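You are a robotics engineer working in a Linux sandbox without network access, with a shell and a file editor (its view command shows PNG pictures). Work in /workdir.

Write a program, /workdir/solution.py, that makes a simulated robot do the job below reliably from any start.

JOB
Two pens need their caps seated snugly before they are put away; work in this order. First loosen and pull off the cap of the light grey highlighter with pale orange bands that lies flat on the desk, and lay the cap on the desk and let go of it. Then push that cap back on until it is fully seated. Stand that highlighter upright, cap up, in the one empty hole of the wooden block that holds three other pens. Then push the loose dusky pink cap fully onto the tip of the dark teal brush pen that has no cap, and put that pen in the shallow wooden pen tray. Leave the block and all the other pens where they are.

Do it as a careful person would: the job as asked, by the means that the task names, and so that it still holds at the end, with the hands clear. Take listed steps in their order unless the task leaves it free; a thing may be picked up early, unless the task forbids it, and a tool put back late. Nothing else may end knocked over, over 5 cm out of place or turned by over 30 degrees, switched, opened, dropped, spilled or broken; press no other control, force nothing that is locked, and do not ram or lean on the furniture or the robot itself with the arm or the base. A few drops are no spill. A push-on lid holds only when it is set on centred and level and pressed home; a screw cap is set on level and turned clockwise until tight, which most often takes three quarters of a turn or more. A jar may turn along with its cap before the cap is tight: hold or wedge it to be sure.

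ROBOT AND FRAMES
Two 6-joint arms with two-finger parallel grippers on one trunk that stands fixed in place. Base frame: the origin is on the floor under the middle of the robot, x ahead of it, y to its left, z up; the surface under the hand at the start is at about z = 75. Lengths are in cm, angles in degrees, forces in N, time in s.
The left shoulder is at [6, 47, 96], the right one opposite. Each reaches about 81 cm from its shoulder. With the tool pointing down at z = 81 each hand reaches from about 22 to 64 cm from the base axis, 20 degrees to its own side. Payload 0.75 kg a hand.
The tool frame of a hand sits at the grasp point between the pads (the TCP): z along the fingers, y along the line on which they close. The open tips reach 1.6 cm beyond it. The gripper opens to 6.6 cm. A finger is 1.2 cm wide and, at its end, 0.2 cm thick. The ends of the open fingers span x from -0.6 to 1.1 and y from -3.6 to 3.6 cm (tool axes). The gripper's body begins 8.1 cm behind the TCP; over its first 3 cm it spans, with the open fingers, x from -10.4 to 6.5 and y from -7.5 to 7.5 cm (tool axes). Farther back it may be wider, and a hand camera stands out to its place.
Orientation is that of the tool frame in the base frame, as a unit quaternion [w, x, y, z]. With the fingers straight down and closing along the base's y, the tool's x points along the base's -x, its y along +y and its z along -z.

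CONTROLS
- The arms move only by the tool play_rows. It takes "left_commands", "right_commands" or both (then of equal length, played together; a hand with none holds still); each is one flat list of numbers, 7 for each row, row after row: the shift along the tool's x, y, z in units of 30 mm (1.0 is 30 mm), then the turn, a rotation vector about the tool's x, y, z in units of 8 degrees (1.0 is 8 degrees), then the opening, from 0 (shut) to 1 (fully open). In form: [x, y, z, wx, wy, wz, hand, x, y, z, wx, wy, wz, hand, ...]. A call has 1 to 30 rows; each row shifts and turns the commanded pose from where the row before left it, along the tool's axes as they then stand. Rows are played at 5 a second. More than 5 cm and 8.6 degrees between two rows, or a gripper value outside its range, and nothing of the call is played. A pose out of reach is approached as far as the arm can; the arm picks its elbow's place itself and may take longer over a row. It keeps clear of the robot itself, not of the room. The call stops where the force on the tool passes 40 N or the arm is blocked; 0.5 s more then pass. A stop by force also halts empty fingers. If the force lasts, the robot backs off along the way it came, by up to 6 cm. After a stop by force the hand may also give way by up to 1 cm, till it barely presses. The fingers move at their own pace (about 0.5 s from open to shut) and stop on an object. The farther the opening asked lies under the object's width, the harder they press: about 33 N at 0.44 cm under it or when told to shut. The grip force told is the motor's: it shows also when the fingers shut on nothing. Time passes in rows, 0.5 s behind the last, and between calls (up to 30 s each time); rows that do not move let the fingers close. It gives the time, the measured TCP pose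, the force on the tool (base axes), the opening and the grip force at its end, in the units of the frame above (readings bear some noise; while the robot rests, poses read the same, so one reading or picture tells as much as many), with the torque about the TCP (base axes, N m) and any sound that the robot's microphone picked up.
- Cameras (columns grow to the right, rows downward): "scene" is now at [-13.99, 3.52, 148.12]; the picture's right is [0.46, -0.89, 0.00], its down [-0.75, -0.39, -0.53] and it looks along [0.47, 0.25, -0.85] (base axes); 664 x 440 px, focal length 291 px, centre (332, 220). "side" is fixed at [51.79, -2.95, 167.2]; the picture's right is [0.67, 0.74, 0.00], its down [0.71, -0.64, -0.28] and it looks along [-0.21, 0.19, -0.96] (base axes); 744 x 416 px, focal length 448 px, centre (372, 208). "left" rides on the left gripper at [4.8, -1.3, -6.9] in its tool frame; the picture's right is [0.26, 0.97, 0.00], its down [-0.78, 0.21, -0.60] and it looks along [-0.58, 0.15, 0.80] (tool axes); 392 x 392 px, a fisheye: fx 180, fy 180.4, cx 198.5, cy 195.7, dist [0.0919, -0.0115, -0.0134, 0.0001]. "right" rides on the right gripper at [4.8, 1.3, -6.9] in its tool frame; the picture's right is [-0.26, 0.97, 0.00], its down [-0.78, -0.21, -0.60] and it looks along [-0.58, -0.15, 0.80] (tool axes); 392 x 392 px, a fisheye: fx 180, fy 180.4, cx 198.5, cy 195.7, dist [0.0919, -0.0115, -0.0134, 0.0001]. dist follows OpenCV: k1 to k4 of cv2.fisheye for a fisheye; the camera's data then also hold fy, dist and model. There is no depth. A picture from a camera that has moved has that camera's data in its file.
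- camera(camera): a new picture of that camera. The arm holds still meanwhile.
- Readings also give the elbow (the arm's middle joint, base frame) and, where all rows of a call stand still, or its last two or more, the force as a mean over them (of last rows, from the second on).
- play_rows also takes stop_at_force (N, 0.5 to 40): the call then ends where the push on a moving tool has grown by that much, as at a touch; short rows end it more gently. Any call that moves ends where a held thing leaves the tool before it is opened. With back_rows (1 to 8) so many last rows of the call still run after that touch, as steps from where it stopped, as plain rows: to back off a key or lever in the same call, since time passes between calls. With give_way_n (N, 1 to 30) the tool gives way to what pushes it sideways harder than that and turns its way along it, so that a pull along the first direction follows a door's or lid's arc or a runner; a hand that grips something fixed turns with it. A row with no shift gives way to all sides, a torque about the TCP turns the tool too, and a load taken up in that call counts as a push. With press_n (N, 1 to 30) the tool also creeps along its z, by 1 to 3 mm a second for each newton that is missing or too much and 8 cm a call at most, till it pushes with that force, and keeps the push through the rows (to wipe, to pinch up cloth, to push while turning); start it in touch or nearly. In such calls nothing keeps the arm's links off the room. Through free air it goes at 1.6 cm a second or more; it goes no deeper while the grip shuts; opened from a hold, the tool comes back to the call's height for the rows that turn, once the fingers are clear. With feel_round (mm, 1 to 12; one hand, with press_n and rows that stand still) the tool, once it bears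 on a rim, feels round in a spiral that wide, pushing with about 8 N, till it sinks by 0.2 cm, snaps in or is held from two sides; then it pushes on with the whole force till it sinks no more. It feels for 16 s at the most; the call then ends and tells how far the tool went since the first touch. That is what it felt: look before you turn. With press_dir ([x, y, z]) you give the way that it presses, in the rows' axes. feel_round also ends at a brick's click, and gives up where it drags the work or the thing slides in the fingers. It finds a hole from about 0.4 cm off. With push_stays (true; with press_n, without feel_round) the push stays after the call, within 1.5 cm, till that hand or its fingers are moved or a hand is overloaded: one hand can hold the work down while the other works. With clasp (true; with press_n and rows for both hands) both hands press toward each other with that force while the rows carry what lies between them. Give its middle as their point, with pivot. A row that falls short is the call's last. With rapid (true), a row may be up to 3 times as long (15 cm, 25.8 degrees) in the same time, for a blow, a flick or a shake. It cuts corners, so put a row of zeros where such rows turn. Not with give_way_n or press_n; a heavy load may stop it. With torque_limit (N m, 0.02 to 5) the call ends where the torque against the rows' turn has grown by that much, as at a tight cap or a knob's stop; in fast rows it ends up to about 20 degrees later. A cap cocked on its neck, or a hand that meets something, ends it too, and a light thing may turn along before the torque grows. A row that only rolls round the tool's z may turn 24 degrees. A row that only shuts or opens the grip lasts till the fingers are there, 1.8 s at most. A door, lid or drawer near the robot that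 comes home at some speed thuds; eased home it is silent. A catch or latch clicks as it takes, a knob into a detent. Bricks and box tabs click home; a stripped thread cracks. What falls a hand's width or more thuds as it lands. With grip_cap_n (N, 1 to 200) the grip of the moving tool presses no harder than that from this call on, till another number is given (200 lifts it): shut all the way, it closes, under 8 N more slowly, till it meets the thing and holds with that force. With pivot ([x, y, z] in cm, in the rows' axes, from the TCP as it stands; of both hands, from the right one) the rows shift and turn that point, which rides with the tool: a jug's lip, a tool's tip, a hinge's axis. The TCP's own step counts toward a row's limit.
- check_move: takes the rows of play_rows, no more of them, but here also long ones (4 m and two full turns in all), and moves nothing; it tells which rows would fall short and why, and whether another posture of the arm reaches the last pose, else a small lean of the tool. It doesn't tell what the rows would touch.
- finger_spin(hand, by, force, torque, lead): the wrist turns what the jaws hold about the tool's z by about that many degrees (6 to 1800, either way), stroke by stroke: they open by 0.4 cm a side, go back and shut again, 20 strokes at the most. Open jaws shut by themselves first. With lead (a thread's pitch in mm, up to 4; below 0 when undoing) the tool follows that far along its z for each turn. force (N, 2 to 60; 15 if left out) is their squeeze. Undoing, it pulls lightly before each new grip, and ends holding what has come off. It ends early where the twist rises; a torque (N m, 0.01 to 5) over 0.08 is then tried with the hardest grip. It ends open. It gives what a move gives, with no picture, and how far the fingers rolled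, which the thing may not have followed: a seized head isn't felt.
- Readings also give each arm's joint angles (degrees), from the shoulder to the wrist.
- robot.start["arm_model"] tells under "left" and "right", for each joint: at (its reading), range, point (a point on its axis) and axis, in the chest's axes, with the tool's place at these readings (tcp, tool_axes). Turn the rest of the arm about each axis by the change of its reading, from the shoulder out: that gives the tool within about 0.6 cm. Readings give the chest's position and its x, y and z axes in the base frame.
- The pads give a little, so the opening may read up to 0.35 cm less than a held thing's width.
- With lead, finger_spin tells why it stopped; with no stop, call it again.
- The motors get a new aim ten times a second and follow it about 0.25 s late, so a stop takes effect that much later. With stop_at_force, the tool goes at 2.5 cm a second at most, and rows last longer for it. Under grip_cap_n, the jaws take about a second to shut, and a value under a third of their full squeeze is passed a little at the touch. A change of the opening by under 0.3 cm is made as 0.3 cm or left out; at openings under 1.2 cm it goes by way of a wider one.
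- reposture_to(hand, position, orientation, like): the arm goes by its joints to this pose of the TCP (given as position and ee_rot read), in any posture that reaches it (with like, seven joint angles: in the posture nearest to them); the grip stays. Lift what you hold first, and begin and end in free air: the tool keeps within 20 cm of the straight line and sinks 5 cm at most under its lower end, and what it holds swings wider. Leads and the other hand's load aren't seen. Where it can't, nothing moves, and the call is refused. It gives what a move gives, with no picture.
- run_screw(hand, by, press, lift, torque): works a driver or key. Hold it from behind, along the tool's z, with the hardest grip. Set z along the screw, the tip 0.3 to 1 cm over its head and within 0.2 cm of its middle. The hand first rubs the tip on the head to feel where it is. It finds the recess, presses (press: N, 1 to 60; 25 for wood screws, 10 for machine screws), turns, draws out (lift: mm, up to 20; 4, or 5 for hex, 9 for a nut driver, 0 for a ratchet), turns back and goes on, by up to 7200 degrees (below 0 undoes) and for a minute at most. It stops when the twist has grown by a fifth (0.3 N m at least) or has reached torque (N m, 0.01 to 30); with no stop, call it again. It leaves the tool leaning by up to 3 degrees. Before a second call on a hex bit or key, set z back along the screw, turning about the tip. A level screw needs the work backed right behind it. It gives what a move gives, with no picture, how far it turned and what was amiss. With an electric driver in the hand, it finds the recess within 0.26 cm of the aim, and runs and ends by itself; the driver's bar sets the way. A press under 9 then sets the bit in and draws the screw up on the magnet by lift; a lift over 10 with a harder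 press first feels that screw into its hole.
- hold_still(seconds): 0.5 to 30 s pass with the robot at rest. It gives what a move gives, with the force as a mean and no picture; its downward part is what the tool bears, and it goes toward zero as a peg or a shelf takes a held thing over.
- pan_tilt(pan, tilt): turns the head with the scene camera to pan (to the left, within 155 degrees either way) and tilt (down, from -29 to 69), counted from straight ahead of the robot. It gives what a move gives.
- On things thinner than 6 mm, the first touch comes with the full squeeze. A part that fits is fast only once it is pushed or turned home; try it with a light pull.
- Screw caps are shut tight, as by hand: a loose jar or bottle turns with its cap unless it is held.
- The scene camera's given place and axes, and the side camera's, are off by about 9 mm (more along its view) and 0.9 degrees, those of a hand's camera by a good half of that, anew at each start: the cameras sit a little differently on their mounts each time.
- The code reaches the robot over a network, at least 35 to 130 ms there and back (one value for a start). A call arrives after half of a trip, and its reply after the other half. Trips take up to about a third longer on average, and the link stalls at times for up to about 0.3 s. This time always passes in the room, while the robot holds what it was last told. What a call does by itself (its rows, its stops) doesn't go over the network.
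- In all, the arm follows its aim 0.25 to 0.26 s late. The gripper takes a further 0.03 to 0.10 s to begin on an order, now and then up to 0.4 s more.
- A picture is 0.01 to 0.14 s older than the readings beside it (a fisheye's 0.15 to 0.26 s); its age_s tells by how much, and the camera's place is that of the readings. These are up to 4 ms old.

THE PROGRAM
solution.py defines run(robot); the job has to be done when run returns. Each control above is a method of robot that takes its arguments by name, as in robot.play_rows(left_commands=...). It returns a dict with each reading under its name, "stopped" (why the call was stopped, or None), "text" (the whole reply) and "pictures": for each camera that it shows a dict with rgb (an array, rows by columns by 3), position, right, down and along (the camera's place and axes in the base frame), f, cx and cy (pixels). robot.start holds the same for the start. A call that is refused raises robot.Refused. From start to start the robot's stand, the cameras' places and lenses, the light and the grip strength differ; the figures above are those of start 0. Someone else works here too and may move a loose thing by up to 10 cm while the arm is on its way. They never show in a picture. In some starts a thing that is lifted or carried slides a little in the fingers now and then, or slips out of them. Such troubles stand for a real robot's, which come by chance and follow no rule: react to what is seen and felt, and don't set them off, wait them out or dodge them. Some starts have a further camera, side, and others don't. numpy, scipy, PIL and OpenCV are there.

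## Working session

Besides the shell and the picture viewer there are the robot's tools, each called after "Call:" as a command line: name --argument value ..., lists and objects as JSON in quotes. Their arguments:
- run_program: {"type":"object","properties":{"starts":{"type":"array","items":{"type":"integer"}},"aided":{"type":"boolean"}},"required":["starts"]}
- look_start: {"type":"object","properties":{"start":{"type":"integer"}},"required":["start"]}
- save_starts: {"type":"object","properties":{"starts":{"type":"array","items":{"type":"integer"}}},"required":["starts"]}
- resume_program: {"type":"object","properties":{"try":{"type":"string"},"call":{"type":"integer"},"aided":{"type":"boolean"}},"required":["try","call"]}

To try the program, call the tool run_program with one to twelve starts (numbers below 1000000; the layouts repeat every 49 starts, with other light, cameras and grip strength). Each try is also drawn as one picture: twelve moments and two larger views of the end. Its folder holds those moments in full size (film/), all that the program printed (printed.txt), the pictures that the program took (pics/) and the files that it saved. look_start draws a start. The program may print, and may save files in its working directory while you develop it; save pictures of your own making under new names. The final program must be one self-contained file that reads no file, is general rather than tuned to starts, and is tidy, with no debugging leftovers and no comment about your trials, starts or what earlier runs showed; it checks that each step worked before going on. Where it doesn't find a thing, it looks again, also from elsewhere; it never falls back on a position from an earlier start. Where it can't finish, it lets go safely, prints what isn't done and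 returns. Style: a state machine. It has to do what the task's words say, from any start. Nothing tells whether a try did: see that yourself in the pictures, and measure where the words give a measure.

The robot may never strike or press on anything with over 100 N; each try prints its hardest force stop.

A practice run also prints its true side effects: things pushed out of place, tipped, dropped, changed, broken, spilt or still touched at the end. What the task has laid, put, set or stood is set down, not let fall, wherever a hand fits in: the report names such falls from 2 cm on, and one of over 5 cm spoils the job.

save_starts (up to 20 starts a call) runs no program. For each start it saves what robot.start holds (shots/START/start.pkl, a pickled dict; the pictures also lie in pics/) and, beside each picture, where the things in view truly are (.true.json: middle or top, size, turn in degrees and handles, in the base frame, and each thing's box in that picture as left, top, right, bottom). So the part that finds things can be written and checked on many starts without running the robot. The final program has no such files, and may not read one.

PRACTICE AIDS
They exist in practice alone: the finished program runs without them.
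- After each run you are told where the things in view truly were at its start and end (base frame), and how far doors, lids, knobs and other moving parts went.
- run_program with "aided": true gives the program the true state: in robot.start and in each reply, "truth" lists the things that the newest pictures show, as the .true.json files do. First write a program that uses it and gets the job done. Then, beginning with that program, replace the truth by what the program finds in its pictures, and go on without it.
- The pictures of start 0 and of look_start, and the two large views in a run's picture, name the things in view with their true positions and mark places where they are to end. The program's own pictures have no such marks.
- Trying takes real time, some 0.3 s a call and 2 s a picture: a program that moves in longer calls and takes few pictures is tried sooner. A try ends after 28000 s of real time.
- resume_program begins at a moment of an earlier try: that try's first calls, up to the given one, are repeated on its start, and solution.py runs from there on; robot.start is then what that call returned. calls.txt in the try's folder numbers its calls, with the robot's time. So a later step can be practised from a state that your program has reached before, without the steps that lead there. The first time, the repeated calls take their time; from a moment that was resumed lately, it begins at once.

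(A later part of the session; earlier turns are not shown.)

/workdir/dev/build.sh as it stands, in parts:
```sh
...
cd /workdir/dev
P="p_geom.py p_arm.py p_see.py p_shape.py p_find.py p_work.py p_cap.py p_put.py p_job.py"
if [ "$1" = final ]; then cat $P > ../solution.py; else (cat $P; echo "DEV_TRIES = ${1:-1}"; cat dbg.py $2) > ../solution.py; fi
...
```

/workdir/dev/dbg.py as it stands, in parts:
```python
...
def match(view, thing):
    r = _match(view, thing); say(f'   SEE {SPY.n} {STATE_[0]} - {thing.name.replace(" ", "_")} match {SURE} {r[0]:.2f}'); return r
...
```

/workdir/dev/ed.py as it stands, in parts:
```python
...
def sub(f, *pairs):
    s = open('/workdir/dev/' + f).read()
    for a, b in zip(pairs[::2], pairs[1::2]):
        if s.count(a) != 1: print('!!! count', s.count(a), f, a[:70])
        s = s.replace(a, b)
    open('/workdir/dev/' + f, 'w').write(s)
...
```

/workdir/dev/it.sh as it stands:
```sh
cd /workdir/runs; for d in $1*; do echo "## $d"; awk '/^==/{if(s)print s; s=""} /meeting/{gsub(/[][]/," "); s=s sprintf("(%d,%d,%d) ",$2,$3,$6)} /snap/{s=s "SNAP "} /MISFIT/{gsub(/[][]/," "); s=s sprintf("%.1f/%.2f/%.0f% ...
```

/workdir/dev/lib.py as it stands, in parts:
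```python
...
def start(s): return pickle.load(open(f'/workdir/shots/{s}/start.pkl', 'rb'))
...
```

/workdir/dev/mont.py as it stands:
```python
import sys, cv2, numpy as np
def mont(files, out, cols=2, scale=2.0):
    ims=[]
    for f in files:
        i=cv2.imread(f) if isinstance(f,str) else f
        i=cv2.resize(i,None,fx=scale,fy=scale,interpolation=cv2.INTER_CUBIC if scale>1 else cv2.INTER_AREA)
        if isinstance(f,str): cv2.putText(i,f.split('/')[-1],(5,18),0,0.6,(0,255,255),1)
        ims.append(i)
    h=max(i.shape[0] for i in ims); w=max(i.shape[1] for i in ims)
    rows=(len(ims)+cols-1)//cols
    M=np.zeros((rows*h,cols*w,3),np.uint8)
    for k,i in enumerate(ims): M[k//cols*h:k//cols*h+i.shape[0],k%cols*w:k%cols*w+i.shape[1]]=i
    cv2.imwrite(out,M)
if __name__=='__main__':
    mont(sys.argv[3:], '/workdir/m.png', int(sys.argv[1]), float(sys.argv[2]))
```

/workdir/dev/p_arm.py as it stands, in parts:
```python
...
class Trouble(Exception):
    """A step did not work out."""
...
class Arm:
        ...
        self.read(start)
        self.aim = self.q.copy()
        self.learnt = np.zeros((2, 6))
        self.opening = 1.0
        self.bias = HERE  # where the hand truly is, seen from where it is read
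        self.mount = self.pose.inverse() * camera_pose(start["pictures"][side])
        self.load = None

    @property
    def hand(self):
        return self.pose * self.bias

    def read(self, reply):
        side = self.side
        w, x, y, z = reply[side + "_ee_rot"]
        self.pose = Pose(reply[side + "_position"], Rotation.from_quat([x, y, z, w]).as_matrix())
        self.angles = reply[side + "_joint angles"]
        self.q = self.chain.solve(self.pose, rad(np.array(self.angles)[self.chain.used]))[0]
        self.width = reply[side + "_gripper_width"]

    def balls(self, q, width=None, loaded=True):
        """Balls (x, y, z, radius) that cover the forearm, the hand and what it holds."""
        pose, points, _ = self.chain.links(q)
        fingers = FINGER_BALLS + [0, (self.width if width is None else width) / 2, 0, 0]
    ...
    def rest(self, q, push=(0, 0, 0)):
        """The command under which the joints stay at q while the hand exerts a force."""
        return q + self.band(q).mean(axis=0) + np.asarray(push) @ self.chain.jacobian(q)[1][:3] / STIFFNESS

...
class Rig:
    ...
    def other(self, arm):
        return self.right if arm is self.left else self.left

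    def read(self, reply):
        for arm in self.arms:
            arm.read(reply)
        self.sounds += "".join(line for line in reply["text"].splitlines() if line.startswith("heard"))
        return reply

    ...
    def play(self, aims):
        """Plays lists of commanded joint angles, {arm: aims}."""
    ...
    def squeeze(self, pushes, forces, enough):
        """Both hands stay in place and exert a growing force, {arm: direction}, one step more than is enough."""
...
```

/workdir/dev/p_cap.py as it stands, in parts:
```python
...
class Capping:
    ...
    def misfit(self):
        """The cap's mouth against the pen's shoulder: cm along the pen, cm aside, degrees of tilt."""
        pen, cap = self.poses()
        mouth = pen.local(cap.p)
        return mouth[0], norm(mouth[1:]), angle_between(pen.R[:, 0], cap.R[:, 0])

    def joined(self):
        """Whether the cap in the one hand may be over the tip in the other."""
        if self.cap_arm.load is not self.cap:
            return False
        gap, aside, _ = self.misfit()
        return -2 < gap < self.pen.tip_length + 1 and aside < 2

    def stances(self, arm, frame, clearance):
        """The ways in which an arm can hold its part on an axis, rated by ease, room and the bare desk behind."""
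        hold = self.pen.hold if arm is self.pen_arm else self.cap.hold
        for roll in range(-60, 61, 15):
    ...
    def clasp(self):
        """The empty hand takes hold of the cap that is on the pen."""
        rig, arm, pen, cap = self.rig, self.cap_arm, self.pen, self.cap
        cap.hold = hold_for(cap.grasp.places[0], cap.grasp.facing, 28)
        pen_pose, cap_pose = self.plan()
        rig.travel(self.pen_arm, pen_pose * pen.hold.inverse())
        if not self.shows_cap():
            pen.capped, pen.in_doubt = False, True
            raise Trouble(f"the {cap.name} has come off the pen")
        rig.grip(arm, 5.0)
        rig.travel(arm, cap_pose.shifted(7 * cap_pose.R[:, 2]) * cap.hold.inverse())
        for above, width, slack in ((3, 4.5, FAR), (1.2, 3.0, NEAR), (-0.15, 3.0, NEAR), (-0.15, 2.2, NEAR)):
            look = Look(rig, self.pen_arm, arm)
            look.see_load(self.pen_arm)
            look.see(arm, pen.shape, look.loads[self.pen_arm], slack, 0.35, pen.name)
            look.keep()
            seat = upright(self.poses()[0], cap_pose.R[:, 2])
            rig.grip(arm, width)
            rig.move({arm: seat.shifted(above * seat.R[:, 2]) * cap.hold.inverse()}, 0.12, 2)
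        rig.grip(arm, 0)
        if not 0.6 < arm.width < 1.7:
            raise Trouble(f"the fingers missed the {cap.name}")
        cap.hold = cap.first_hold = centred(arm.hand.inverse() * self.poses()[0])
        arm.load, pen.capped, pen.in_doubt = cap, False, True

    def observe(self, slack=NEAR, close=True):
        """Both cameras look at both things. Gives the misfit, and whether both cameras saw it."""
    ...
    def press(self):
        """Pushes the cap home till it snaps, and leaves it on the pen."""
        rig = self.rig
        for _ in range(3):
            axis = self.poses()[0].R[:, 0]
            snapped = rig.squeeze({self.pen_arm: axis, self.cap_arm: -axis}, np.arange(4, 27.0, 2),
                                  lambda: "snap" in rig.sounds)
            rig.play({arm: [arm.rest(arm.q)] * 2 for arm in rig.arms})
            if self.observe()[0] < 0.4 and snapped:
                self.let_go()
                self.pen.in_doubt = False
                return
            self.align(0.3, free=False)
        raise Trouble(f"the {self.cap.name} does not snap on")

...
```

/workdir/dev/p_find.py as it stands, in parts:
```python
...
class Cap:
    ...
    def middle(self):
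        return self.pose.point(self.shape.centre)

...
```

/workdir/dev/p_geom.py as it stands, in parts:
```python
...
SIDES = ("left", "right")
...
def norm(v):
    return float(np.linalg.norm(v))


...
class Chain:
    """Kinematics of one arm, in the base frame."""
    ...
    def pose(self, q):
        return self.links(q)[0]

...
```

View /workdir/m.png

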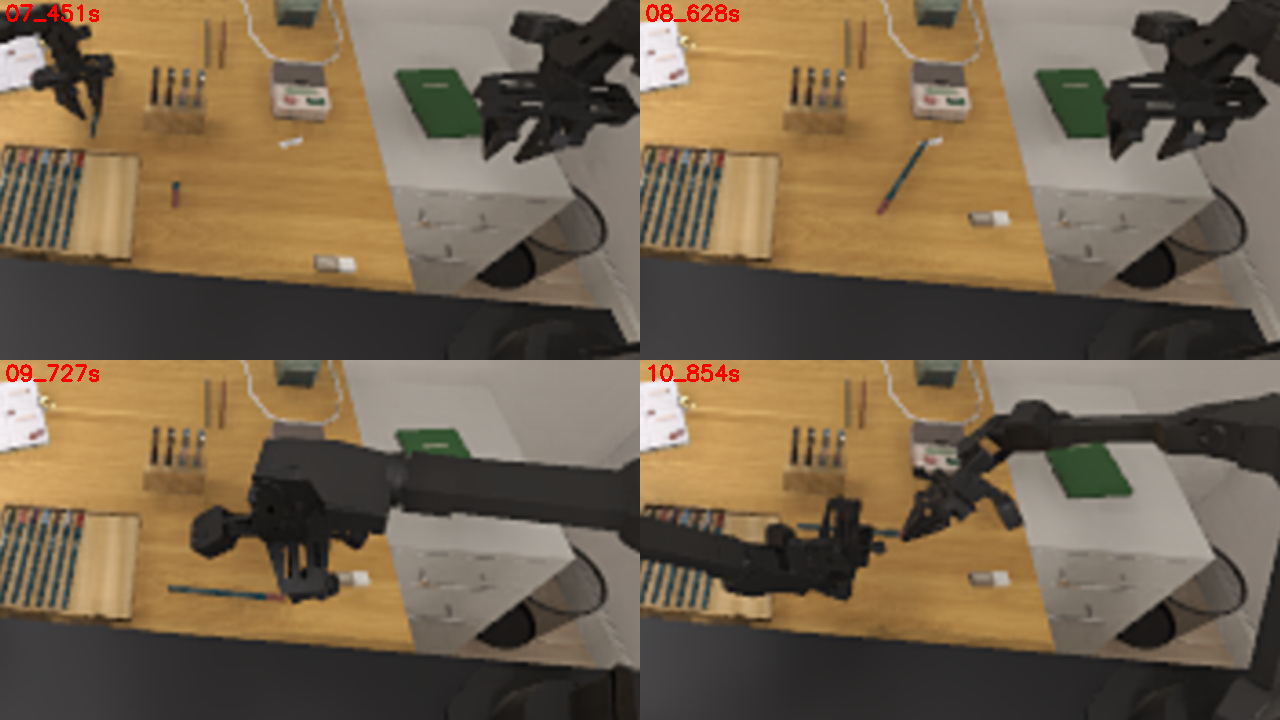

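```bash
cd /workdir/dev; ./it.sh 033; sleep 240; cat t24_v1.txt
```

```text
## 033_start1480
(38,-14,90) 4.4/0.89/3* 
(38,-14,90) 5.5/3.32/2* 3.0/0.39/1 3.1/0.10/1 2.0/0.04/0 0.8/0.08/0 0.1/0.04/2 SNAP 0.1/0.01/1 
h-0.7/23.92/88 h2.9/2.81/3 h0.8/0.12/1 h0.7/0.19/0 h0.5/0.25/1 h0.9/0.04/1 h-0.9/0.13/0 h-3.4/0.06/0 h-5.0/0.13/0 
(41,-8,-110) 5.5/2.50/1* 4.2/0.61/1 4.5/0.12/0 2.8/0.10/1 1.6/0.07/0 0.6/0.05/0 SNAP 
(38,-14,-90) 6.6/0.16/1* 4.6/0.02/2 3.0/0.10/1 1.7/0.03/1 0.4/0.13/0 SNAP -0.5/0.08/2 
## 033_start255
(38,-14,90) 4.6/0.40/2* 
(38,-14,90) 4.1/3.63/3* 3.4/0.83/1 3.0/0.10/1 2.2/0.10/0 0.9/0.06/1 0.2/0.08/1 SNAP 0.1/0.05/2 
h-0.6/15.24/90 h3.2/4.21/3 h0.8/0.09/1 h-1.5/0.04/1 h-3.7/0.16/2 h-5.3/0.08/0 
(35,-14,-110) 5.2/2.89/1* 4.2/0.80/1 4.6/0.16/0 4.5/0.11/0 3.0/0.06/0 1.8/0.03/1 0.6/0.04/1 
(41,-8,-80) 7.1/0.66/2* 4.7/0.32/3 4.6/0.08/1 2.9/0.07/0 1.6/0.11/1 0.3/0.10/1 SNAP -0.2/0.07/2 
## 033_start35
(38,-14,90) 4.7/0.64/1* 
(38,-14,90) 4.1/3.44/4* 3.3/0.76/2 3.2/0.06/2 2.2/0.15/0 2.1/0.06/0 0.8/0.07/1 0.2/0.03/1 SNAP 0.0/0.02/1 
h-1.3/23.74/88 h3.5/3.37/1 h1.0/0.03/0 h-1.1/0.17/1 h-3.3/0.08/0 h-5.3/0.06/0 
(41,-8,-110) 5.6/3.44/5* 4.0/0.86/0 4.7/0.17/0 4.5/0.01/0 3.0/0.09/1 1.8/0.10/0 0.7/0.09/1 0.2/0.05/1 SNAP -0.0/0.02/2 
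## 033_start39
(38,-14,90) 4.5/0.73/3* 
(38,-14,90) 4.5/2.23/7* 3.3/0.66/1 3.0/0.05/0 2.0/0.08/1 0.8/0.06/1 0.2/0.04/1 SNAP 0.1/0.03/1 
h-0.7/16.44/90 h2.9/2.67/4 h0.7/0.05/2 h-1.7/0.13/1 h-3.8/0.08/1 h-5.2/0.09/1 
(38,-8,-110) 7.4/2.16/4* 4.7/0.62/7 4.7/0.32/2 4.6/0.10/0 2.9/0.12/1 1.9/0.05/0 0.4/0.09/1 SNAP 0.0/0.03/1 
## 033_start40
(38,-14,90) 4.6/0.40/2* 
(38,-14,90) 4.7/3.37/2* 2.8/0.34/2 3.1/0.10/0 2.2/0.12/0 1.9/0.15/1 2.2/0.25/0 2.7/0.12/1 2.7/0.11/0 2.0/0.12/1 2.1/0.12/1 0.9/0.04/1 0.3/0.03/1 SNAP 0.1/0.05/1 
h-0.6/21.50/89 h4.6/2.64/1 h0.9/0.26/2 h0.9/0.05/0 h-0.0/0.47/2 h0.8/0.14/0 h0.9/0.08/2 h-1.1/0.04/1 h-3.4/0.13/1 h-5.4/0.06/0 
(41,-8,-110) 5.5/4.43/3* 4.6/0.17/1 4.5/0.20/0 4.6/0.11/1 2.9/0.19/1 3.0/0.12/0 2.0/0.05/0 0.9/0.08/0 0.3/0.03/0 SNAP 0.3/0.04/0 
## 033_start41
(38,-14,90) 4.6/0.53/2* 
(38,-14,90) 4.1/2.67/2* 3.4/1.05/4 3.1/0.09/1 2.0/0.17/1 2.1/0.05/1 0.8/0.07/0 0.3/0.08/0 SNAP 0.1/0.01/3 
h-0.8/20.72/90 h4.2/3.44/4 h0.9/0.16/0 h0.7/0.13/1 h0.9/0.08/0 h-1.1/0.29/2 h-3.2/0.35/1 h-5.2/0.22/1 
(35,-8,-110) 4.9/3.19/4* 4.7/0.28/4 4.7/0.12/1 4.6/0.06/1 3.0/0.05/1 2.0/0.15/0 0.4/0.08/0 SNAP -0.3/0.02/2 
## 033_start43
(38,-14,90) 4.2/1.11/4* 
(38,-14,90) 3.4/3.94/1* 2.5/0.55/2* 3.1/0.40/0* 3.0/0.11/2 2.2/0.08/1 1.2/0.14/2 0.2/0.13/3 -7.3/3.35/12* -6.6/5.60/9* 
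(38,-14,90) 3.1/3.65/4* 3.4/1.02/2 3.1/0.30/1 3.0/0.06/0 2.1/0.08/0 0.9/0.09/1 0.2/0.08/0 SNAP 0.1/0.07/1 
h-0.5/27.22/90 h3.9/3.10/2 h0.7/0.09/1 h-1.5/0.05/1 h-3.8/0.08/0 h-5.3/0.16/1 
(38,-8,-110) 
(38,-8,-90) 4.6/3.60/4* 4.6/0.79/2 4.7/0.29/1 4.5/0.06/0 2.8/0.07/1 1.4/0.06/0 0.2/0.02/0 SNAP -0.5/0.01/1 
## 033_start44
(38,-14,90) 4.4/0.92/1* 
(38,-14,90) 5.3/2.06/2* 3.3/0.13/3 3.0/0.11/0 2.1/0.06/0 1.1/0.09/1 0.2/0.01/0 SNAP -0.0/0.05/1 
h-1.1/11.40/88 h4.4/4.87/4 h0.6/0.09/1 h-1.4/0.12/2 h-3.1/0.22/1 h-5.2/0.12/2 
(38,-8,-110) 5.8/5.18/1* 4.6/0.46/1 4.5/0.06/0 3.0/0.06/1 2.0/0.14/1 0.4/0.09/2 SNAP -0.3/0.05/1 
## 033_start46
(38,-14,90) 4.5/1.09/2* 
(38,-14,90) 5.5/2.29/7* 3.0/0.25/2 3.0/0.01/1 2.2/0.11/0 0.9/0.05/0 0.2/0.06/0 SNAP 0.0/0.02/1 
h-1.0/12.83/90 h2.9/4.03/4 h0.7/0.18/0 h0.8/0.03/0 h-1.2/0.15/0 h-3.4/0.14/0 h-4.9/0.16/2 
(38,-8,-110) 6.5/1.44/4* 4.5/0.39/6 4.6/0.23/1 4.5/0.07/1 2.9/0.10/0 2.6/0.26/1 2.6/0.20/0 3.0/0.20/0 3.1/0.20/0 3.0/0.03/0 1.9/0.08/1 0.6/0.08/0 SNAP -0.1/0.03/2 
## 033_start47
(38,-14,90) 4.8/0.40/1* 
(38,-14,90) 4.2/2.91/0* 3.4/0.84/1 3.1/0.19/1 3.0/0.11/1 2.1/0.11/1 2.0/0.17/1 2.4/0.18/2 2.2/0.57/3 3.3/0.59/1 3.0/0.09/1 2.0/0.11/2 0.9/0.02/1 0.3/0.08/0 SNAP 0.1/0.06/1 
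h-0.7/20.69/90 h3.6/4.31/2 h0.8/0.15/1 h1.0/0.14/1 h0.8/0.08/1 h-1.3/0.09/1 h-3.3/0.06/1 h-5.0/0.04/1 
(41,-8,-110) 5.6/3.62/2* 4.6/0.23/2 4.7/0.19/1 4.6/0.02/1 2.9/0.09/0 1.6/0.09/0 0.3/0.07/0 SNAP -0.0/0.03/1 
## 033_start52
(38,-14,90) 4.2/0.81/1* 
(38,-14,90) 4.4/2.69/7* 2.9/0.19/0 3.1/0.13/0 3.1/0.12/0 2.1/0.10/2 0.8/0.07/1 0.1/0.04/1 SNAP 0.1/0.04/1 
h-0.8/21.60/90 h2.9/2.48/3 h0.9/0.26/1 h0.8/0.03/1 h-1.1/0.01/0 h-3.0/0.14/2 h-5.2/0.08/1 
(41,-8,-90) 5.2/2.60/1* 4.3/0.03/7 4.4/0.37/4 4.5/0.20/0 4.6/0.03/1 3.0/0.29/3 3.4/0.04/1 3.0/0.19/1 3.0/0.08/1 1.8/0.15/2 0.5/0.07/0 SNAP -0.3/0.02/2 
## 033_start53
(38,-14,90) 4.8/0.74/2* 
(38,-14,90) 3.7/2.46/4* 3.5/1.03/4 3.1/0.29/1 3.1/0.04/1 2.1/0.11/1 0.8/0.06/0 0.2/0.03/1 SNAP 0.0/0.03/0 
h-0.5/20.99/90 h3.5/2.34/3 h1.1/0.17/1 h0.8/0.04/1 h-1.4/0.05/0 h-3.4/0.04/1 h-5.4/0.09/0 
(35,-8,-110) 4.9/2.99/4* 4.8/0.34/8 4.6/0.09/1 2.9/0.05/1 2.6/0.25/0 2.7/0.23/1 3.2/0.03/1 2.6/0.17/1 2.7/0.22/1 3.2/0.03/1 2.5/0.21/0 2.7/0.20/0 2.5/0.23/0 2.5/0.22/1 3.0/0.09/0 2.6/0.20/1 2.6/0.22/1 3.1/0.13/1 2.5/0.24/1 2.6/0.26/1 2.9/0.08/0 2.6/0.20/1 2.5/0.22/1 2.9/0.04/0 2.6/0.23/1 2.4/0.16/1 1.0/0.01/0 0.1/0.02/0 SNAP -0.0/0.03/1 
```

```bash
cd /workdir/dev; grep -vE "SEE" ../runs/033_start43/log.txt | cut -c1-190 | grep -B42 -A12 -m1 "TROUBLE 176"; cat t24_v1.txt
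```

```text
      l w 0.65 bias [ 0.73  0.22 -0.16] [-0.02  2.77 -0.28] hold at 2.86 y -0.15 deep 0.12 lean 28.5 yaw -1.1 true [35.3, -12.4, 85.0] y-6.0 t91
  MISFIT [3.36 3.94 1.28 0.  ] true gap 5.58
   move 105 r err [-0.11 -0.04 -0.02] 0.4deg at [ 37.18 -21.15  83.91]
   look 107 [0.7, 0.47, 0.6]
      r w 0.96 bias [0.86 0.27 0.05] [ 0.58  1.45 -1.51] hold at -3.51 y 0.02 deep 0.08 lean 24.0 yaw 0.5 true [36.6, -21.7, 83.7] y-4.0 t91
      l w 0.65 bias [0.85 0.31 0.17] [ 0.01  3.06 -0.33] hold at 2.85 y -0.15 deep 0.11 lean 28.1 yaw -1.1 true [35.3, -12.5, 85.1] y-6.0 t91
  MISFIT [2.52 0.55 1.72 0.  ] true gap 3.77
   move 110 r err [-0.14 -0.01 -0.32] 0.7deg at [ 37.18 -21.42  83.63]
   look 112 [0.71, 0.47, 0.61]
      r w 0.96 bias [0.85 0.25 0.03] [ 0.68  1.5  -1.74] hold at -3.51 y 0.02 deep 0.09 lean 23.8 yaw 0.5 true [36.7, -22.2, 83.3] y-6.0 t92
      l w 0.65 bias [0.82 0.32 0.18] [ 0.02  3.26 -0.35] hold at 2.85 y -0.15 deep 0.10 lean 28.0 yaw -1.0 true [35.3, -12.5, 85.2] y-7.0 t91
  MISFIT [3.08 0.4  0.45 0.  ] true gap 4.36
   move 114 r err [-0.07  0.04  0.01] 0.2deg at [ 37.25 -21.37  84.08]
   look 116 [0.7, 0.46, 0.61, 0.0]
      r w 0.96 bias [0.88 0.19 0.05] [ 0.87  1.59 -2.12] hold at -3.51 y 0.02 deep 0.09 lean 24.0 yaw 0.5 true [36.8, -22.1, 83.7] y-6.0 t92
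      l w 0.65 bias [0.83 0.32 0.25] [ 0.07  3.52 -0.42] hold at 2.80 y -0.14 deep 0.04 lean 27.0 yaw -0.9 true [35.3, -12.5, 85.2] y-7.0 t91
  MISFIT [2.95 0.11 1.81 1.  ] true gap 4.21
   move 118 r err [-0.03 -0.05 -0.02] 0.2deg at [ 37.14 -20.57  84.2 ]
   look 120 [0.7, 0.45, 0.61, 0.0]
      r w 0.96 bias [0.86 0.19 0.03] [ 1.1   1.68 -2.64] hold at -3.52 y 0.02 deep 0.10 lean 24.1 yaw 0.4 true [36.7, -21.4, 83.8] y-8.0 t93
      l w 0.65 bias [0.81 0.33 0.24] [ 0.11  4.08 -0.51] hold at 2.80 y -0.14 deep 0.03 lean 26.8 yaw -0.8 true [35.3, -12.5, 85.2] y-7.0 t91
  MISFIT [2.23 0.08 1.19 1.  ] true gap 3.49
   move 121 r err [-0.   -0.    0.03] 0.1deg at [ 37.17 -19.32  84.33]
   look 123 [0.69, 0.37, 0.59, 0.1]
      r w 0.96 bias [ 0.78  0.39 -0.15] [ 0.79  3.76 -2.04] hold at -3.50 y -0.01 deep 0.20 lean 27.9 yaw -0.1 true [36.7, -20.1, 84.0] y-9.0 t94
      l w 0.65 bias [0.73 0.45 0.  ] [ 0.82  3.76 -2.18] hold at 2.89 y -0.15 deep 0.13 lean 29.0 yaw -1.0 true [35.3, -12.5, 85.2] y-7.0 t91
  MISFIT [1.17 0.14 2.46 1.  ] true gap 2.2
   move 124 r err [ 0.05 -0.06  0.  ] 0.2deg at [ 37.56 -18.44  84.33]
   look 126 [0.67, 0.41, 0.56, 0.25]
      r w 0.96 bias [ 0.81  0.36 -0.16] [ 1.07  4.77 -2.52] hold at -3.51 y 0.00 deep 0.21 lean 29.2 yaw -0.4 true [36.9, -19.1, 83.9] y-6.0 t93
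      l w 0.65 bias [0.74 0.48 0.04] [ 1.26  4.24 -3.03] hold at 2.80 y -0.14 deep 0.04 lean 27.6 yaw -0.9 true [35.3, -12.5, 85.3] y-7.0 t91
  MISFIT [0.17 0.13 2.61 1.  ] true gap 1.31
   look 141 [0.63, 0.31, 0.61]
      r w 0.96 bias [0.77 0.02 0.13] [ 0.98  4.41 -2.18] hold at -3.51 y 0.00 deep 0.20 lean 29.9 yaw -0.1 true [35.5, -15.3, 84.8] y-5.0 t90
      l w 0.65 bias [0.61 0.19 0.37] [ 1.12  3.9  -2.69] hold at 2.84 y -0.14 deep 0.05 lean 27.2 yaw -0.9 true [30.2, -15.9, 86.3] y-16.0 t92
  MISFIT [-7.29  3.35 11.8   0.  ] true gap -0.08
   move 144 r err [-0.1   0.03 -0.14] 0.1deg at [ 31.72 -22.19  85.71]
   look 159 [0.63, 0.3, 0.29]
      r w 0.96 bias [0.67 0.17 0.13] [ 0.9   3.89 -2.15] hold at -3.51 y -0.01 deep 0.19 lean 30.2 yaw -0.2 true [31.4, -20.2, 86.2] y-17.0 t91
      l w 0.65 bias [0.61 0.16 0.19] [ 1.    3.76 -2.27] hold at 2.79 y -0.13 deep 0.06 lean 27.2 yaw -0.8 true [24.1, -19.0, 87.4] y-25.0 t93
  MISFIT [-6.56  5.6   9.09  0.  ] true gap 1.87
   move 161 r err [-0.06 -0.01 -0.07] 0.1deg at [ 24.51 -25.25  87.06]
  TROUBLE 176 the highlighter does not show where it should be
   see failed 176 left highlighter 0.17
== recover call 176 t 315.8 cpu 19
  place [ 32.   -10.8   75.55] hd 90.0 el 0.0
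   travel 181 l to [32.13 -8.01 79.11] err [ 0.02 -0.04 -0.04] margin 23 [ 60.  46.  73.  21.  38. 137.]
   move 182 l err [ 0.08 -0.06  0.27] 0.4deg at [32.21 -8.07 78.54]
   move 183 l err [0.01 0.06 0.07] 0.3deg at [32.14 -7.94 77.89]
   move 184 l err [-0.07  0.27 -0.1 ] 0.6deg at [32.07 -7.74 77.27]
   move 185 l err [ 0.1  -0.05  0.12] 0.3deg at [32.23 -8.06 77.04]
   move 186 l err [-0.04  0.36 -0.23] 0.6deg at [32.09 -7.65 76.24]
   move 187 l err [0.   0.06 0.14] 0.1deg at [32.13 -7.95 76.16]
   move 188 l err [ 0.13 -0.24  0.46] 0.5deg at [32.27 -8.25 76.02]
  rests highlighter's cap 0.45
```

```bash
cd /workdir/runs/033_start43; grep -vE "SEE" log.txt | cut -c1-190 | sed -n '/== recap/,/MISFIT/p' | tail -32; ls look_0[89]*_l.jpg look_10*; python ../../dev/mont.py 3 0.55 $(ls look_0[789]*_l.jpg | tail -5) look_107_l.jpg
```

```text
      r w 4.46 bias [-0.3   0.08 -0.19] [-0.58 -1.52  0.82]
   move 222 r err [-0.01  0.04  0.01] 0.2deg at [ 41.27 -23.8   76.86]
   look 223 [0.92]
      r w 2.76 bias [-0.37  0.06 -0.2 ] [-0.64 -1.48  0.99]
   move 225 r err [-0.18 -0.07 -0.04] 0.3deg at [ 41.1  -23.9   76.51]
   move 226 r err [0.04 0.05 0.19] 0.2deg at [ 41.32 -23.78  75.64]
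   move 229 r err [ 0.07 -0.    0.03] 0.2deg at [ 41.23 -23.87  80.18]
   look 230 [0.75]
      r w 0.96 bias [-0.37  0.06 -0.2 ] [-0.64 -1.48  0.99] hold at -3.51 y -0.01 deep -0.00 lean 20.2 yaw 0.2 true [41.2, -23.6, 80.2] y28.0 t90
   travel 231 l to [31.96 -9.44 83.55] err [0.16 0.11 0.69] margin 21 [ 61.  43.  69.  17.  43. 145.]
   look 232 [0.87]
      l w 5.53 bias [ 0.19 -0.11  0.56] [ 0.72  0.79 -0.66]
  recognised highlighter's cap False [31.77 -9.08 75.55] hd 92.1 el 0.0 true [31.6, -8.8, 75.7] y-92.0 t91
  pinch highlighter's cap left 18.5 hold at 2.10 y 0.00 deep -0.00 lean 28.0 yaw 0.0 roll 0
   move 234 l err [ 0.01  0.15 -0.18] 0.5deg at [31.77 -8.64 78.87]
   look 235 [0.86]
      l w 4.54 bias [0.25 0.04 0.63] [ 0.81  0.71 -1.17]
   move 237 l err [-0.02 -0.13  0.12] 0.1deg at [31.77 -8.9  76.97]
   look 238 [0.77]
      l w 2.83 bias [0.29 0.07 0.65] [ 0.85  0.69 -1.29]
   move 239 l err [-0.09  0.09 -0.03] 0.3deg at [31.7  -8.67 76.52]
   move 240 l err [ 0.06 -0.06  0.21] 0.2deg at [31.86 -8.82 75.66]
   move 243 l err [ 0.03 -0.01  0.09] 0.2deg at [31.13 -8.84 80.22]
   look 244 [0.64]
      l w 1.0 bias [0.29 0.07 0.65] [ 0.85  0.69 -1.29] hold at 1.93 y 0.01 deep 0.02 lean 27.4 yaw -0.1 true [30.9, -8.7, 80.5] y-174.0 t94
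  meeting [ 38. -14.  84.] hd 90.0 el 0.0 ups [ 0.5  -0.    0.87] [-0.87  0.    0.5 ]
   travel 249 l to [ 37.98 -12.07  84.  ] err [-0.13  0.16 -0.36] margin 19 [  72.   51.   74.  -91.   36. -143.]
   travel 250 r to [ 40.61 -21.86  82.49] err [ 0.13 -0.03  0.12] margin 33 [ 21.  37.  86.  30.  79. 104.]
   look 252 [0.74, 0.54, 0.49]
      r w 0.96 bias [0.7  0.35 0.01] [ 0.39 -0.57 -1.41] hold at -3.52 y -0.03 deep 0.06 lean 19.1 yaw 0.4 true [40.8, -21.9, 82.6] y-2.0 t91
      l w 1.0 bias [0.75 0.21 0.07] [-0.86  2.98  1.19] hold at 1.94 y 0.00 deep 0.06 lean 28.0 yaw 0.0 true [36.8, -13.1, 84.0] y-17.0 t94
  MISFIT [3.13 3.65 3.95 0.  ] true gap 4.14
look_081_l.jpg
look_084_l.jpg
look_087_l.jpg
look_094_l.jpg
look_102_l.jpg
look_102_r.jpg
look_107_l.jpg
look_107_r.jpg
```

View /workdir/m.png

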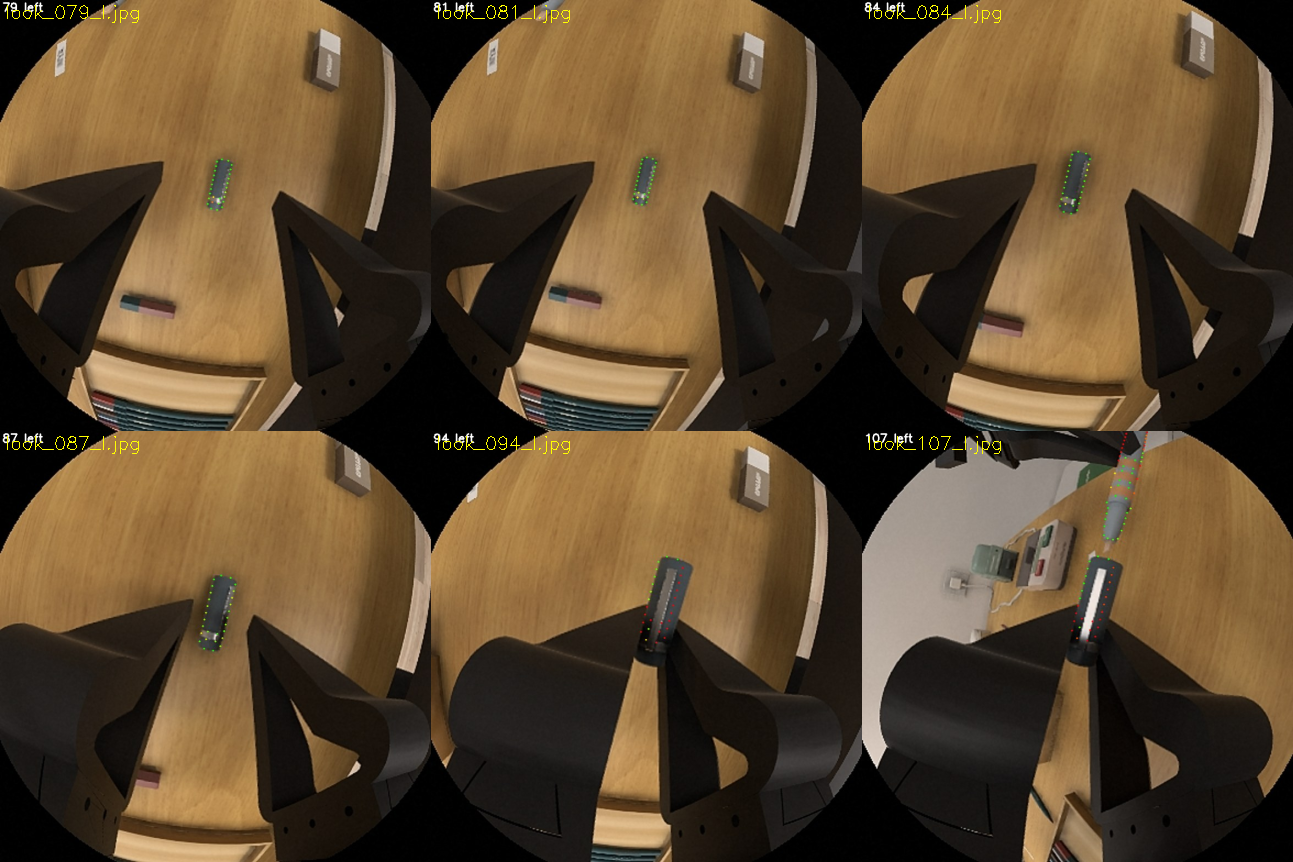

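```bash
cd /workdir/dev; export OMP_NUM_THREADS=1; cat > t26.py <<'E'
from lib import *
import re, collections
st = start(0); CH = {s: Chain(st, s) for s in SIDES}
W = collections.defaultdict(list); P = []
for d in sorted(glob.glob('/workdir/runs/0[23]*')):
    if not os.path.exists(d + '/log.txt'): continue
    L = open(d + '/log.txt').read().split('\n'); name = None
    rec = pickle.load(open(d + '/rec.pkl', 'rb')) if os.path.exists(d + '/rec.pkl') else []
    for i, l in enumerate(L):
        m = re.match(r'  pinch (.*) (left|right) ', l)
        if m: name, side = m[1], m[2][0]
        if l.startswith('   look'): n = int(l.split()[1]); sc = l.split('[')[1]
        m = re.match(r'      ([lr]) w ([\d.]+) .* hold at ([-\d.]+) y ([-\d.]+) deep ([-\d.]+)', l)
        if m and name and m[1] == side:
            W[name].append((float(m[2]), float(m[4]), float(m[5]), sc, os.path.basename(d), n)); name = None
        if l.startswith('  MISFIT'): gap = float(l.split('[')[1].split()[0]); last = n
        if 'heard: snap' in l and rec:
            k = int(l.split()[1])
            def at(c): return [CH[s].pose([r for r in rec if r['side'] == s and r['n'] <= c][-1]['q1']).p for s in SIDES]
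            a, b = at(last), at(k + 1)
            P.append((gap - (norm(a[0] - a[1]) - norm(b[0] - b[1])), k - last, os.path.basename(d)))
for k, v in W.items():
    w = np.array([x[0] for x in v]); print(k, len(v), np.percentile(w, [0, 2, 10, 50, 90, 98, 100]))
    for x in sorted(v)[:4] + sorted(v)[-3:]: print('    ', x)
print(len(P), np.percentile([p[0] for p in P], [0, 2, 10, 50, 90, 100])); print(sorted(P)[:6]); print(np.bincount([p[1] for p in P]))
E
python t26.py; cat t24_v1.txt
```

```text
highlighter 134 [0.94 0.94 0.95 0.97 0.99 0.99 1.01]
     (0.94, -0.03, 0.18, '0.73]', '029_start8', 26)
     (0.94, -0.02, 0.31, '0.78]', '022_start8', 23)
     (0.94, -0.01, 0.21, '0.77]', '032_start39', 24)
     (0.94, -0.01, 0.22, '0.77]', '033_start39', 24)
     (0.99, 0.03, 0.18, '0.83]', '027_start14', 172)
     (1.01, -0.02, 0.29, '0.76]', '023_start24', 24)
     (1.01, 0.01, 0.1, '0.84]', '023_start24', 221)
highlighter's cap 69 [0.62 0.7  1.   1.04 1.22 1.26 1.26]
     (0.62, -0.01, 0.14, '0.45]', '028_start4', 514)
     (0.65, -0.15, 0.02, '0.44]', '033_start43', 94)
     (0.78, -0.03, 0.08, '0.3]', '028_start4', 465)
     (0.88, 0.0, 0.17, '0.38]', '028_start4', 153)
     (1.25, 0.08, 0.27, '0.67]', '028_start5', 90)
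     (1.26, 0.02, 0.07, '0.64]', '027_start23', 90)
     (1.26, 0.08, 0.17, '0.58]', '024_start23', 88)
brush pen 82 [0.85 0.87 0.88 0.89 0.9  0.9  0.91]
     (0.85, -0.06, 0.21, '0.77]', '022_start10', 212)
     (0.87, -0.03, 0.11, '0.75]', '033_start53', 226)
     (0.87, -0.03, 0.12, '0.68]', '022_start1037', 320)
     (0.87, 0.0, 0.13, '0.74]', '028_start6', 272)
     (0.9, 0.03, 0.05, '0.54]', '033_start255', 315)
     (0.91, -0.03, 0.17, '0.69]', '033_start1480', 327)
     (0.91, 0.0, 0.06, '0.76]', '030_start37', 211)
pink cap 65 [1.02 1.02 1.04 1.18 1.2  1.21 1.21]
     (1.02, -0.05, 0.16, '0.7]', '029_start9', 291)
     (1.02, 0.0, 0.13, '0.72]', '023_start17', 280)
     (1.03, 0.02, 0.13, '0.68]', '033_start53', 245)
     (1.03, 0.07, -0.02, '0.7]', '033_start43', 444)
     (1.21, -0.02, 0.08, '0.65]', '030_start35', 244)
     (1.21, -0.01, 0.07, '0.67]', '033_start35', 247)
     (1.21, 0.02, 0.12, '0.76]', '028_start2', 257)
115 [-1.06 -0.75 -0.42 -0.04  0.17  0.34]
[(-1.0592918261549213, 4, '027_start30'), (-0.9842623944444048, 8, '022_start777'), (-0.7921547265561856, 7, '023_start24'), (-0.6511741913435686, 5, '024_start23'), (-0.6121747999903806, 5, '033_start52'), (-0.5647082893076226, 5, '029_start6')]
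[ 0  0  0  1 56 47  6  2  1  1  0  1]
```

```bash
cd /workdir/dev; ps aux | grep t24 | head; cat t24_v1.txt; ls -la t24_v1.txt nohup.out 2>&1
```

```text
agent    11324  0.0  0.0   4320  2632 ?        S    19:07   0:00 grep t24
ls: cannot access 'nohup.out': No such file or directory
-rw-r--r-- 1 agent agent 0 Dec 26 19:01 t24_v1.txt
```

```bash
cd /workdir/dev; export OMP_NUM_THREADS=1; cat >> t26.py <<'E'
print()
for k, v in W.items():
    print(k, [(x[3], x[0], x[4], x[5]) for x in sorted(v, key=lambda x: float(x[3][:-1]))[:9]])
E
python t26.py | tail -4; grep -h "SEE.*held" ../runs/0[23]*/log.txt | awk '{print $3, $5, $NF}' | sort | awk '{k=$1" "$2; if(c[k]++<4) a[k]=a[k]" "$3} END{for(k in a) print k, c[k], a[k]}' | sort
```

```text
highlighter [('0.58]', 0.97, '028_start4', 496), ('0.59]', 0.96, '024_start23', 226), ('0.63]', 0.97, '029_start4', 131), ('0.64]', 0.97, '028_start4', 133), ('0.65]', 0.96, '028_start3', 254), ('0.66]', 0.96, '028_start3', 23), ('0.66]', 0.99, '033_start53', 25), ('0.69]', 0.96, '029_start9', 25), ('0.7]', 0.96, '028_start3', 165)]
highlighter's cap [('0.3]', 0.78, '028_start4', 465), ('0.38]', 0.88, '028_start4', 153), ('0.44]', 0.65, '033_start43', 94), ('0.45]', 0.62, '028_start4', 514), ('0.52]', 0.99, '029_start4', 149), ('0.53]', 1.03, '029_start6', 94), ('0.54]', 1.03, '028_start6', 94), ('0.54]', 1.01, '029_start8', 94), ('0.54]', 1.01, '033_start39', 91)]
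brush pen [('0.51]', 0.9, '030_start35', 226), ('0.51]', 0.9, '033_start35', 228), ('0.53]', 0.9, '032_start39', 276), ('0.53]', 0.88, '033_start255', 211), ('0.54]', 0.9, '033_start255', 315), ('0.54]', 0.9, '033_start39', 209), ('0.56]', 0.9, '023_start24', 275), ('0.56]', 0.9, '024_start24', 227), ('0.56]', 0.88, '024_start27', 283)]
pink cap [('0.57]', 1.17, '022_start1037', 225), ('0.57]', 1.14, '023_start21', 283), ('0.57]', 1.18, '023_start23', 395), ('0.58]', 1.19, '030_start37', 228), ('0.59]', 1.17, '022_start777', 245), ('0.6]', 1.16, '022_start13', 237), ('0.6]', 1.19, '030_start32', 250), ('0.61]', 1.2, '027_start26', 263), ('0.62]', 1.19, '024_start24', 246)]
cap_brush brush_pen 304  0.46 0.46 0.53 0.55
cap_brush pink_cap 294  0.42 0.51 0.52 0.54
put_in_tray brush_pen 139  0.40 0.40 0.40 0.41
recap highlighter 262  0.52 0.60 0.63 0.63
recap highlighter's_cap 289  0.45 0.48 0.53 0.53
stand - 162  0.27 0.28 0.31 0.31
stand highlighter 28  0.77 0.77 0.82 0.82
uncap highlighter 164  0.58 0.59 0.60 0.62
uncap highlighter's_cap 27  0.62 0.65 0.67 0.68
```

```bash
cd /workdir/dev; cat ed.py; PYTHONPATH=. python - <<'E'
from ed import *
sub('p_arm.py', '''    def read(self, reply):
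        side = self.side
''', '''    @property
    def pinches(self):
        """Whether the opening is that of fingers that have a pen or a cap across its middle."""
        return 0.8 < self.width < 1.7

    def read(self, reply):
        side = self.side
''')
sub('p_work.py', "        if not 0.6 < arm.width < 1.7:\n", "        if not arm.pinches:\n")
sub('p_cap.py', "        if not 0.6 < arm.width < 1.7:\n", "        if not arm.pinches:\n",
'''            snapped = rig.squeeze({self.pen_arm: axis, self.cap_arm: -axis}, np.arange(4, 27.0, 2),
                                  lambda: "snap" in rig.sounds)
            rig.play({arm: [arm.rest(arm.q)] * 2 for arm in rig.arms})
            if self.observe()[0] < 0.4 and snapped:
''', '''            ended = rig.squeeze({self.pen_arm: axis, self.cap_arm: -axis}, np.arange(4, 27.0, 2),
                                lambda: "snap" in rig.sounds or self.misfit()[0] < -1.6)
            rig.play({arm: [arm.rest(arm.q)] * 2 for arm in rig.arms})
            snapped = "snap" in rig.sounds
            if ended and not snapped:
                raise Trouble(f"the {self.cap.name} has gone past the tip")
            if self.observe()[0] < 0.4 and snapped:
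''',
'''        """Whether the cap in the one hand may be over the tip in the other."""
        if self.cap_arm.load is not self.cap:
            return False
        gap, aside, _ = self.misfit()
        return -2 < gap < self.pen.tip_length + 1 and aside < 2
''', '''        """Whether the cap in the one hand may be over the tip in the other."""
        return self.cap_arm.load is self.cap and self.pen.in_doubt

    def hand_over(self):
        """A pen that has left its fingers may hang in the cap, and so counts as the load of the cap's hand."""
        pen = self.pen
        pen.hold, pen.first_hold, pen.capped = self.cap.hold, self.cap.first_hold, True
        self.pen_arm.load, self.cap_arm.load = None, pen
''')
E
grep -n "in_doubt" p_*.py; cat t24_v1.txt | tail -70
```

```text
import sys
def sub(f, *pairs):
    s = open('/workdir/dev/' + f).read()
    for a, b in zip(pairs[::2], pairs[1::2]):
        if s.count(a) != 1: print('!!! count', s.count(a), f, a[:70])
        s = s.replace(a, b)
    open('/workdir/dev/' + f, 'w').write(s)
def between(f, a, b, new):
    s = open('/workdir/dev/' + f).read()
    i = s.index(a); j = s.index(b, i + 1) if b else len(s)
    open('/workdir/dev/' + f, 'w').write(s[:i] + new + s[j:])
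p_cap.py:26:        return self.cap_arm.load is self.cap and self.pen.in_doubt
p_cap.py:79:            pen.capped, pen.in_doubt = False, True
p_cap.py:95:        arm.load, pen.capped, pen.in_doubt = cap, False, True
p_cap.py:133:        self.pen.in_doubt = False
p_cap.py:150:        self.pen.in_doubt = True
p_cap.py:177:                self.pen.in_doubt = False
p_find.py:15:        self.capped, self.in_doubt = False, False
p_job.py:75:        wanted = [pen] if pen.capped or pen.in_doubt else [pen, pen.cap]
p_job.py:83:                return "examine" if pen.in_doubt else self.todo[0]
p_work.py:131:        for capped, turned in product(thing.forms if thing.in_doubt else [thing.capped], (False, True)):
p_work.py:144:            thing.in_doubt = True
p_work.py:152:        thing.capped, thing.in_doubt, thing.wrong_places = capped, False, []
p_work.py:236:        thing.last_place, thing.in_doubt = (arm.hand * thing.hold).point(thing.shape.centre), True
```

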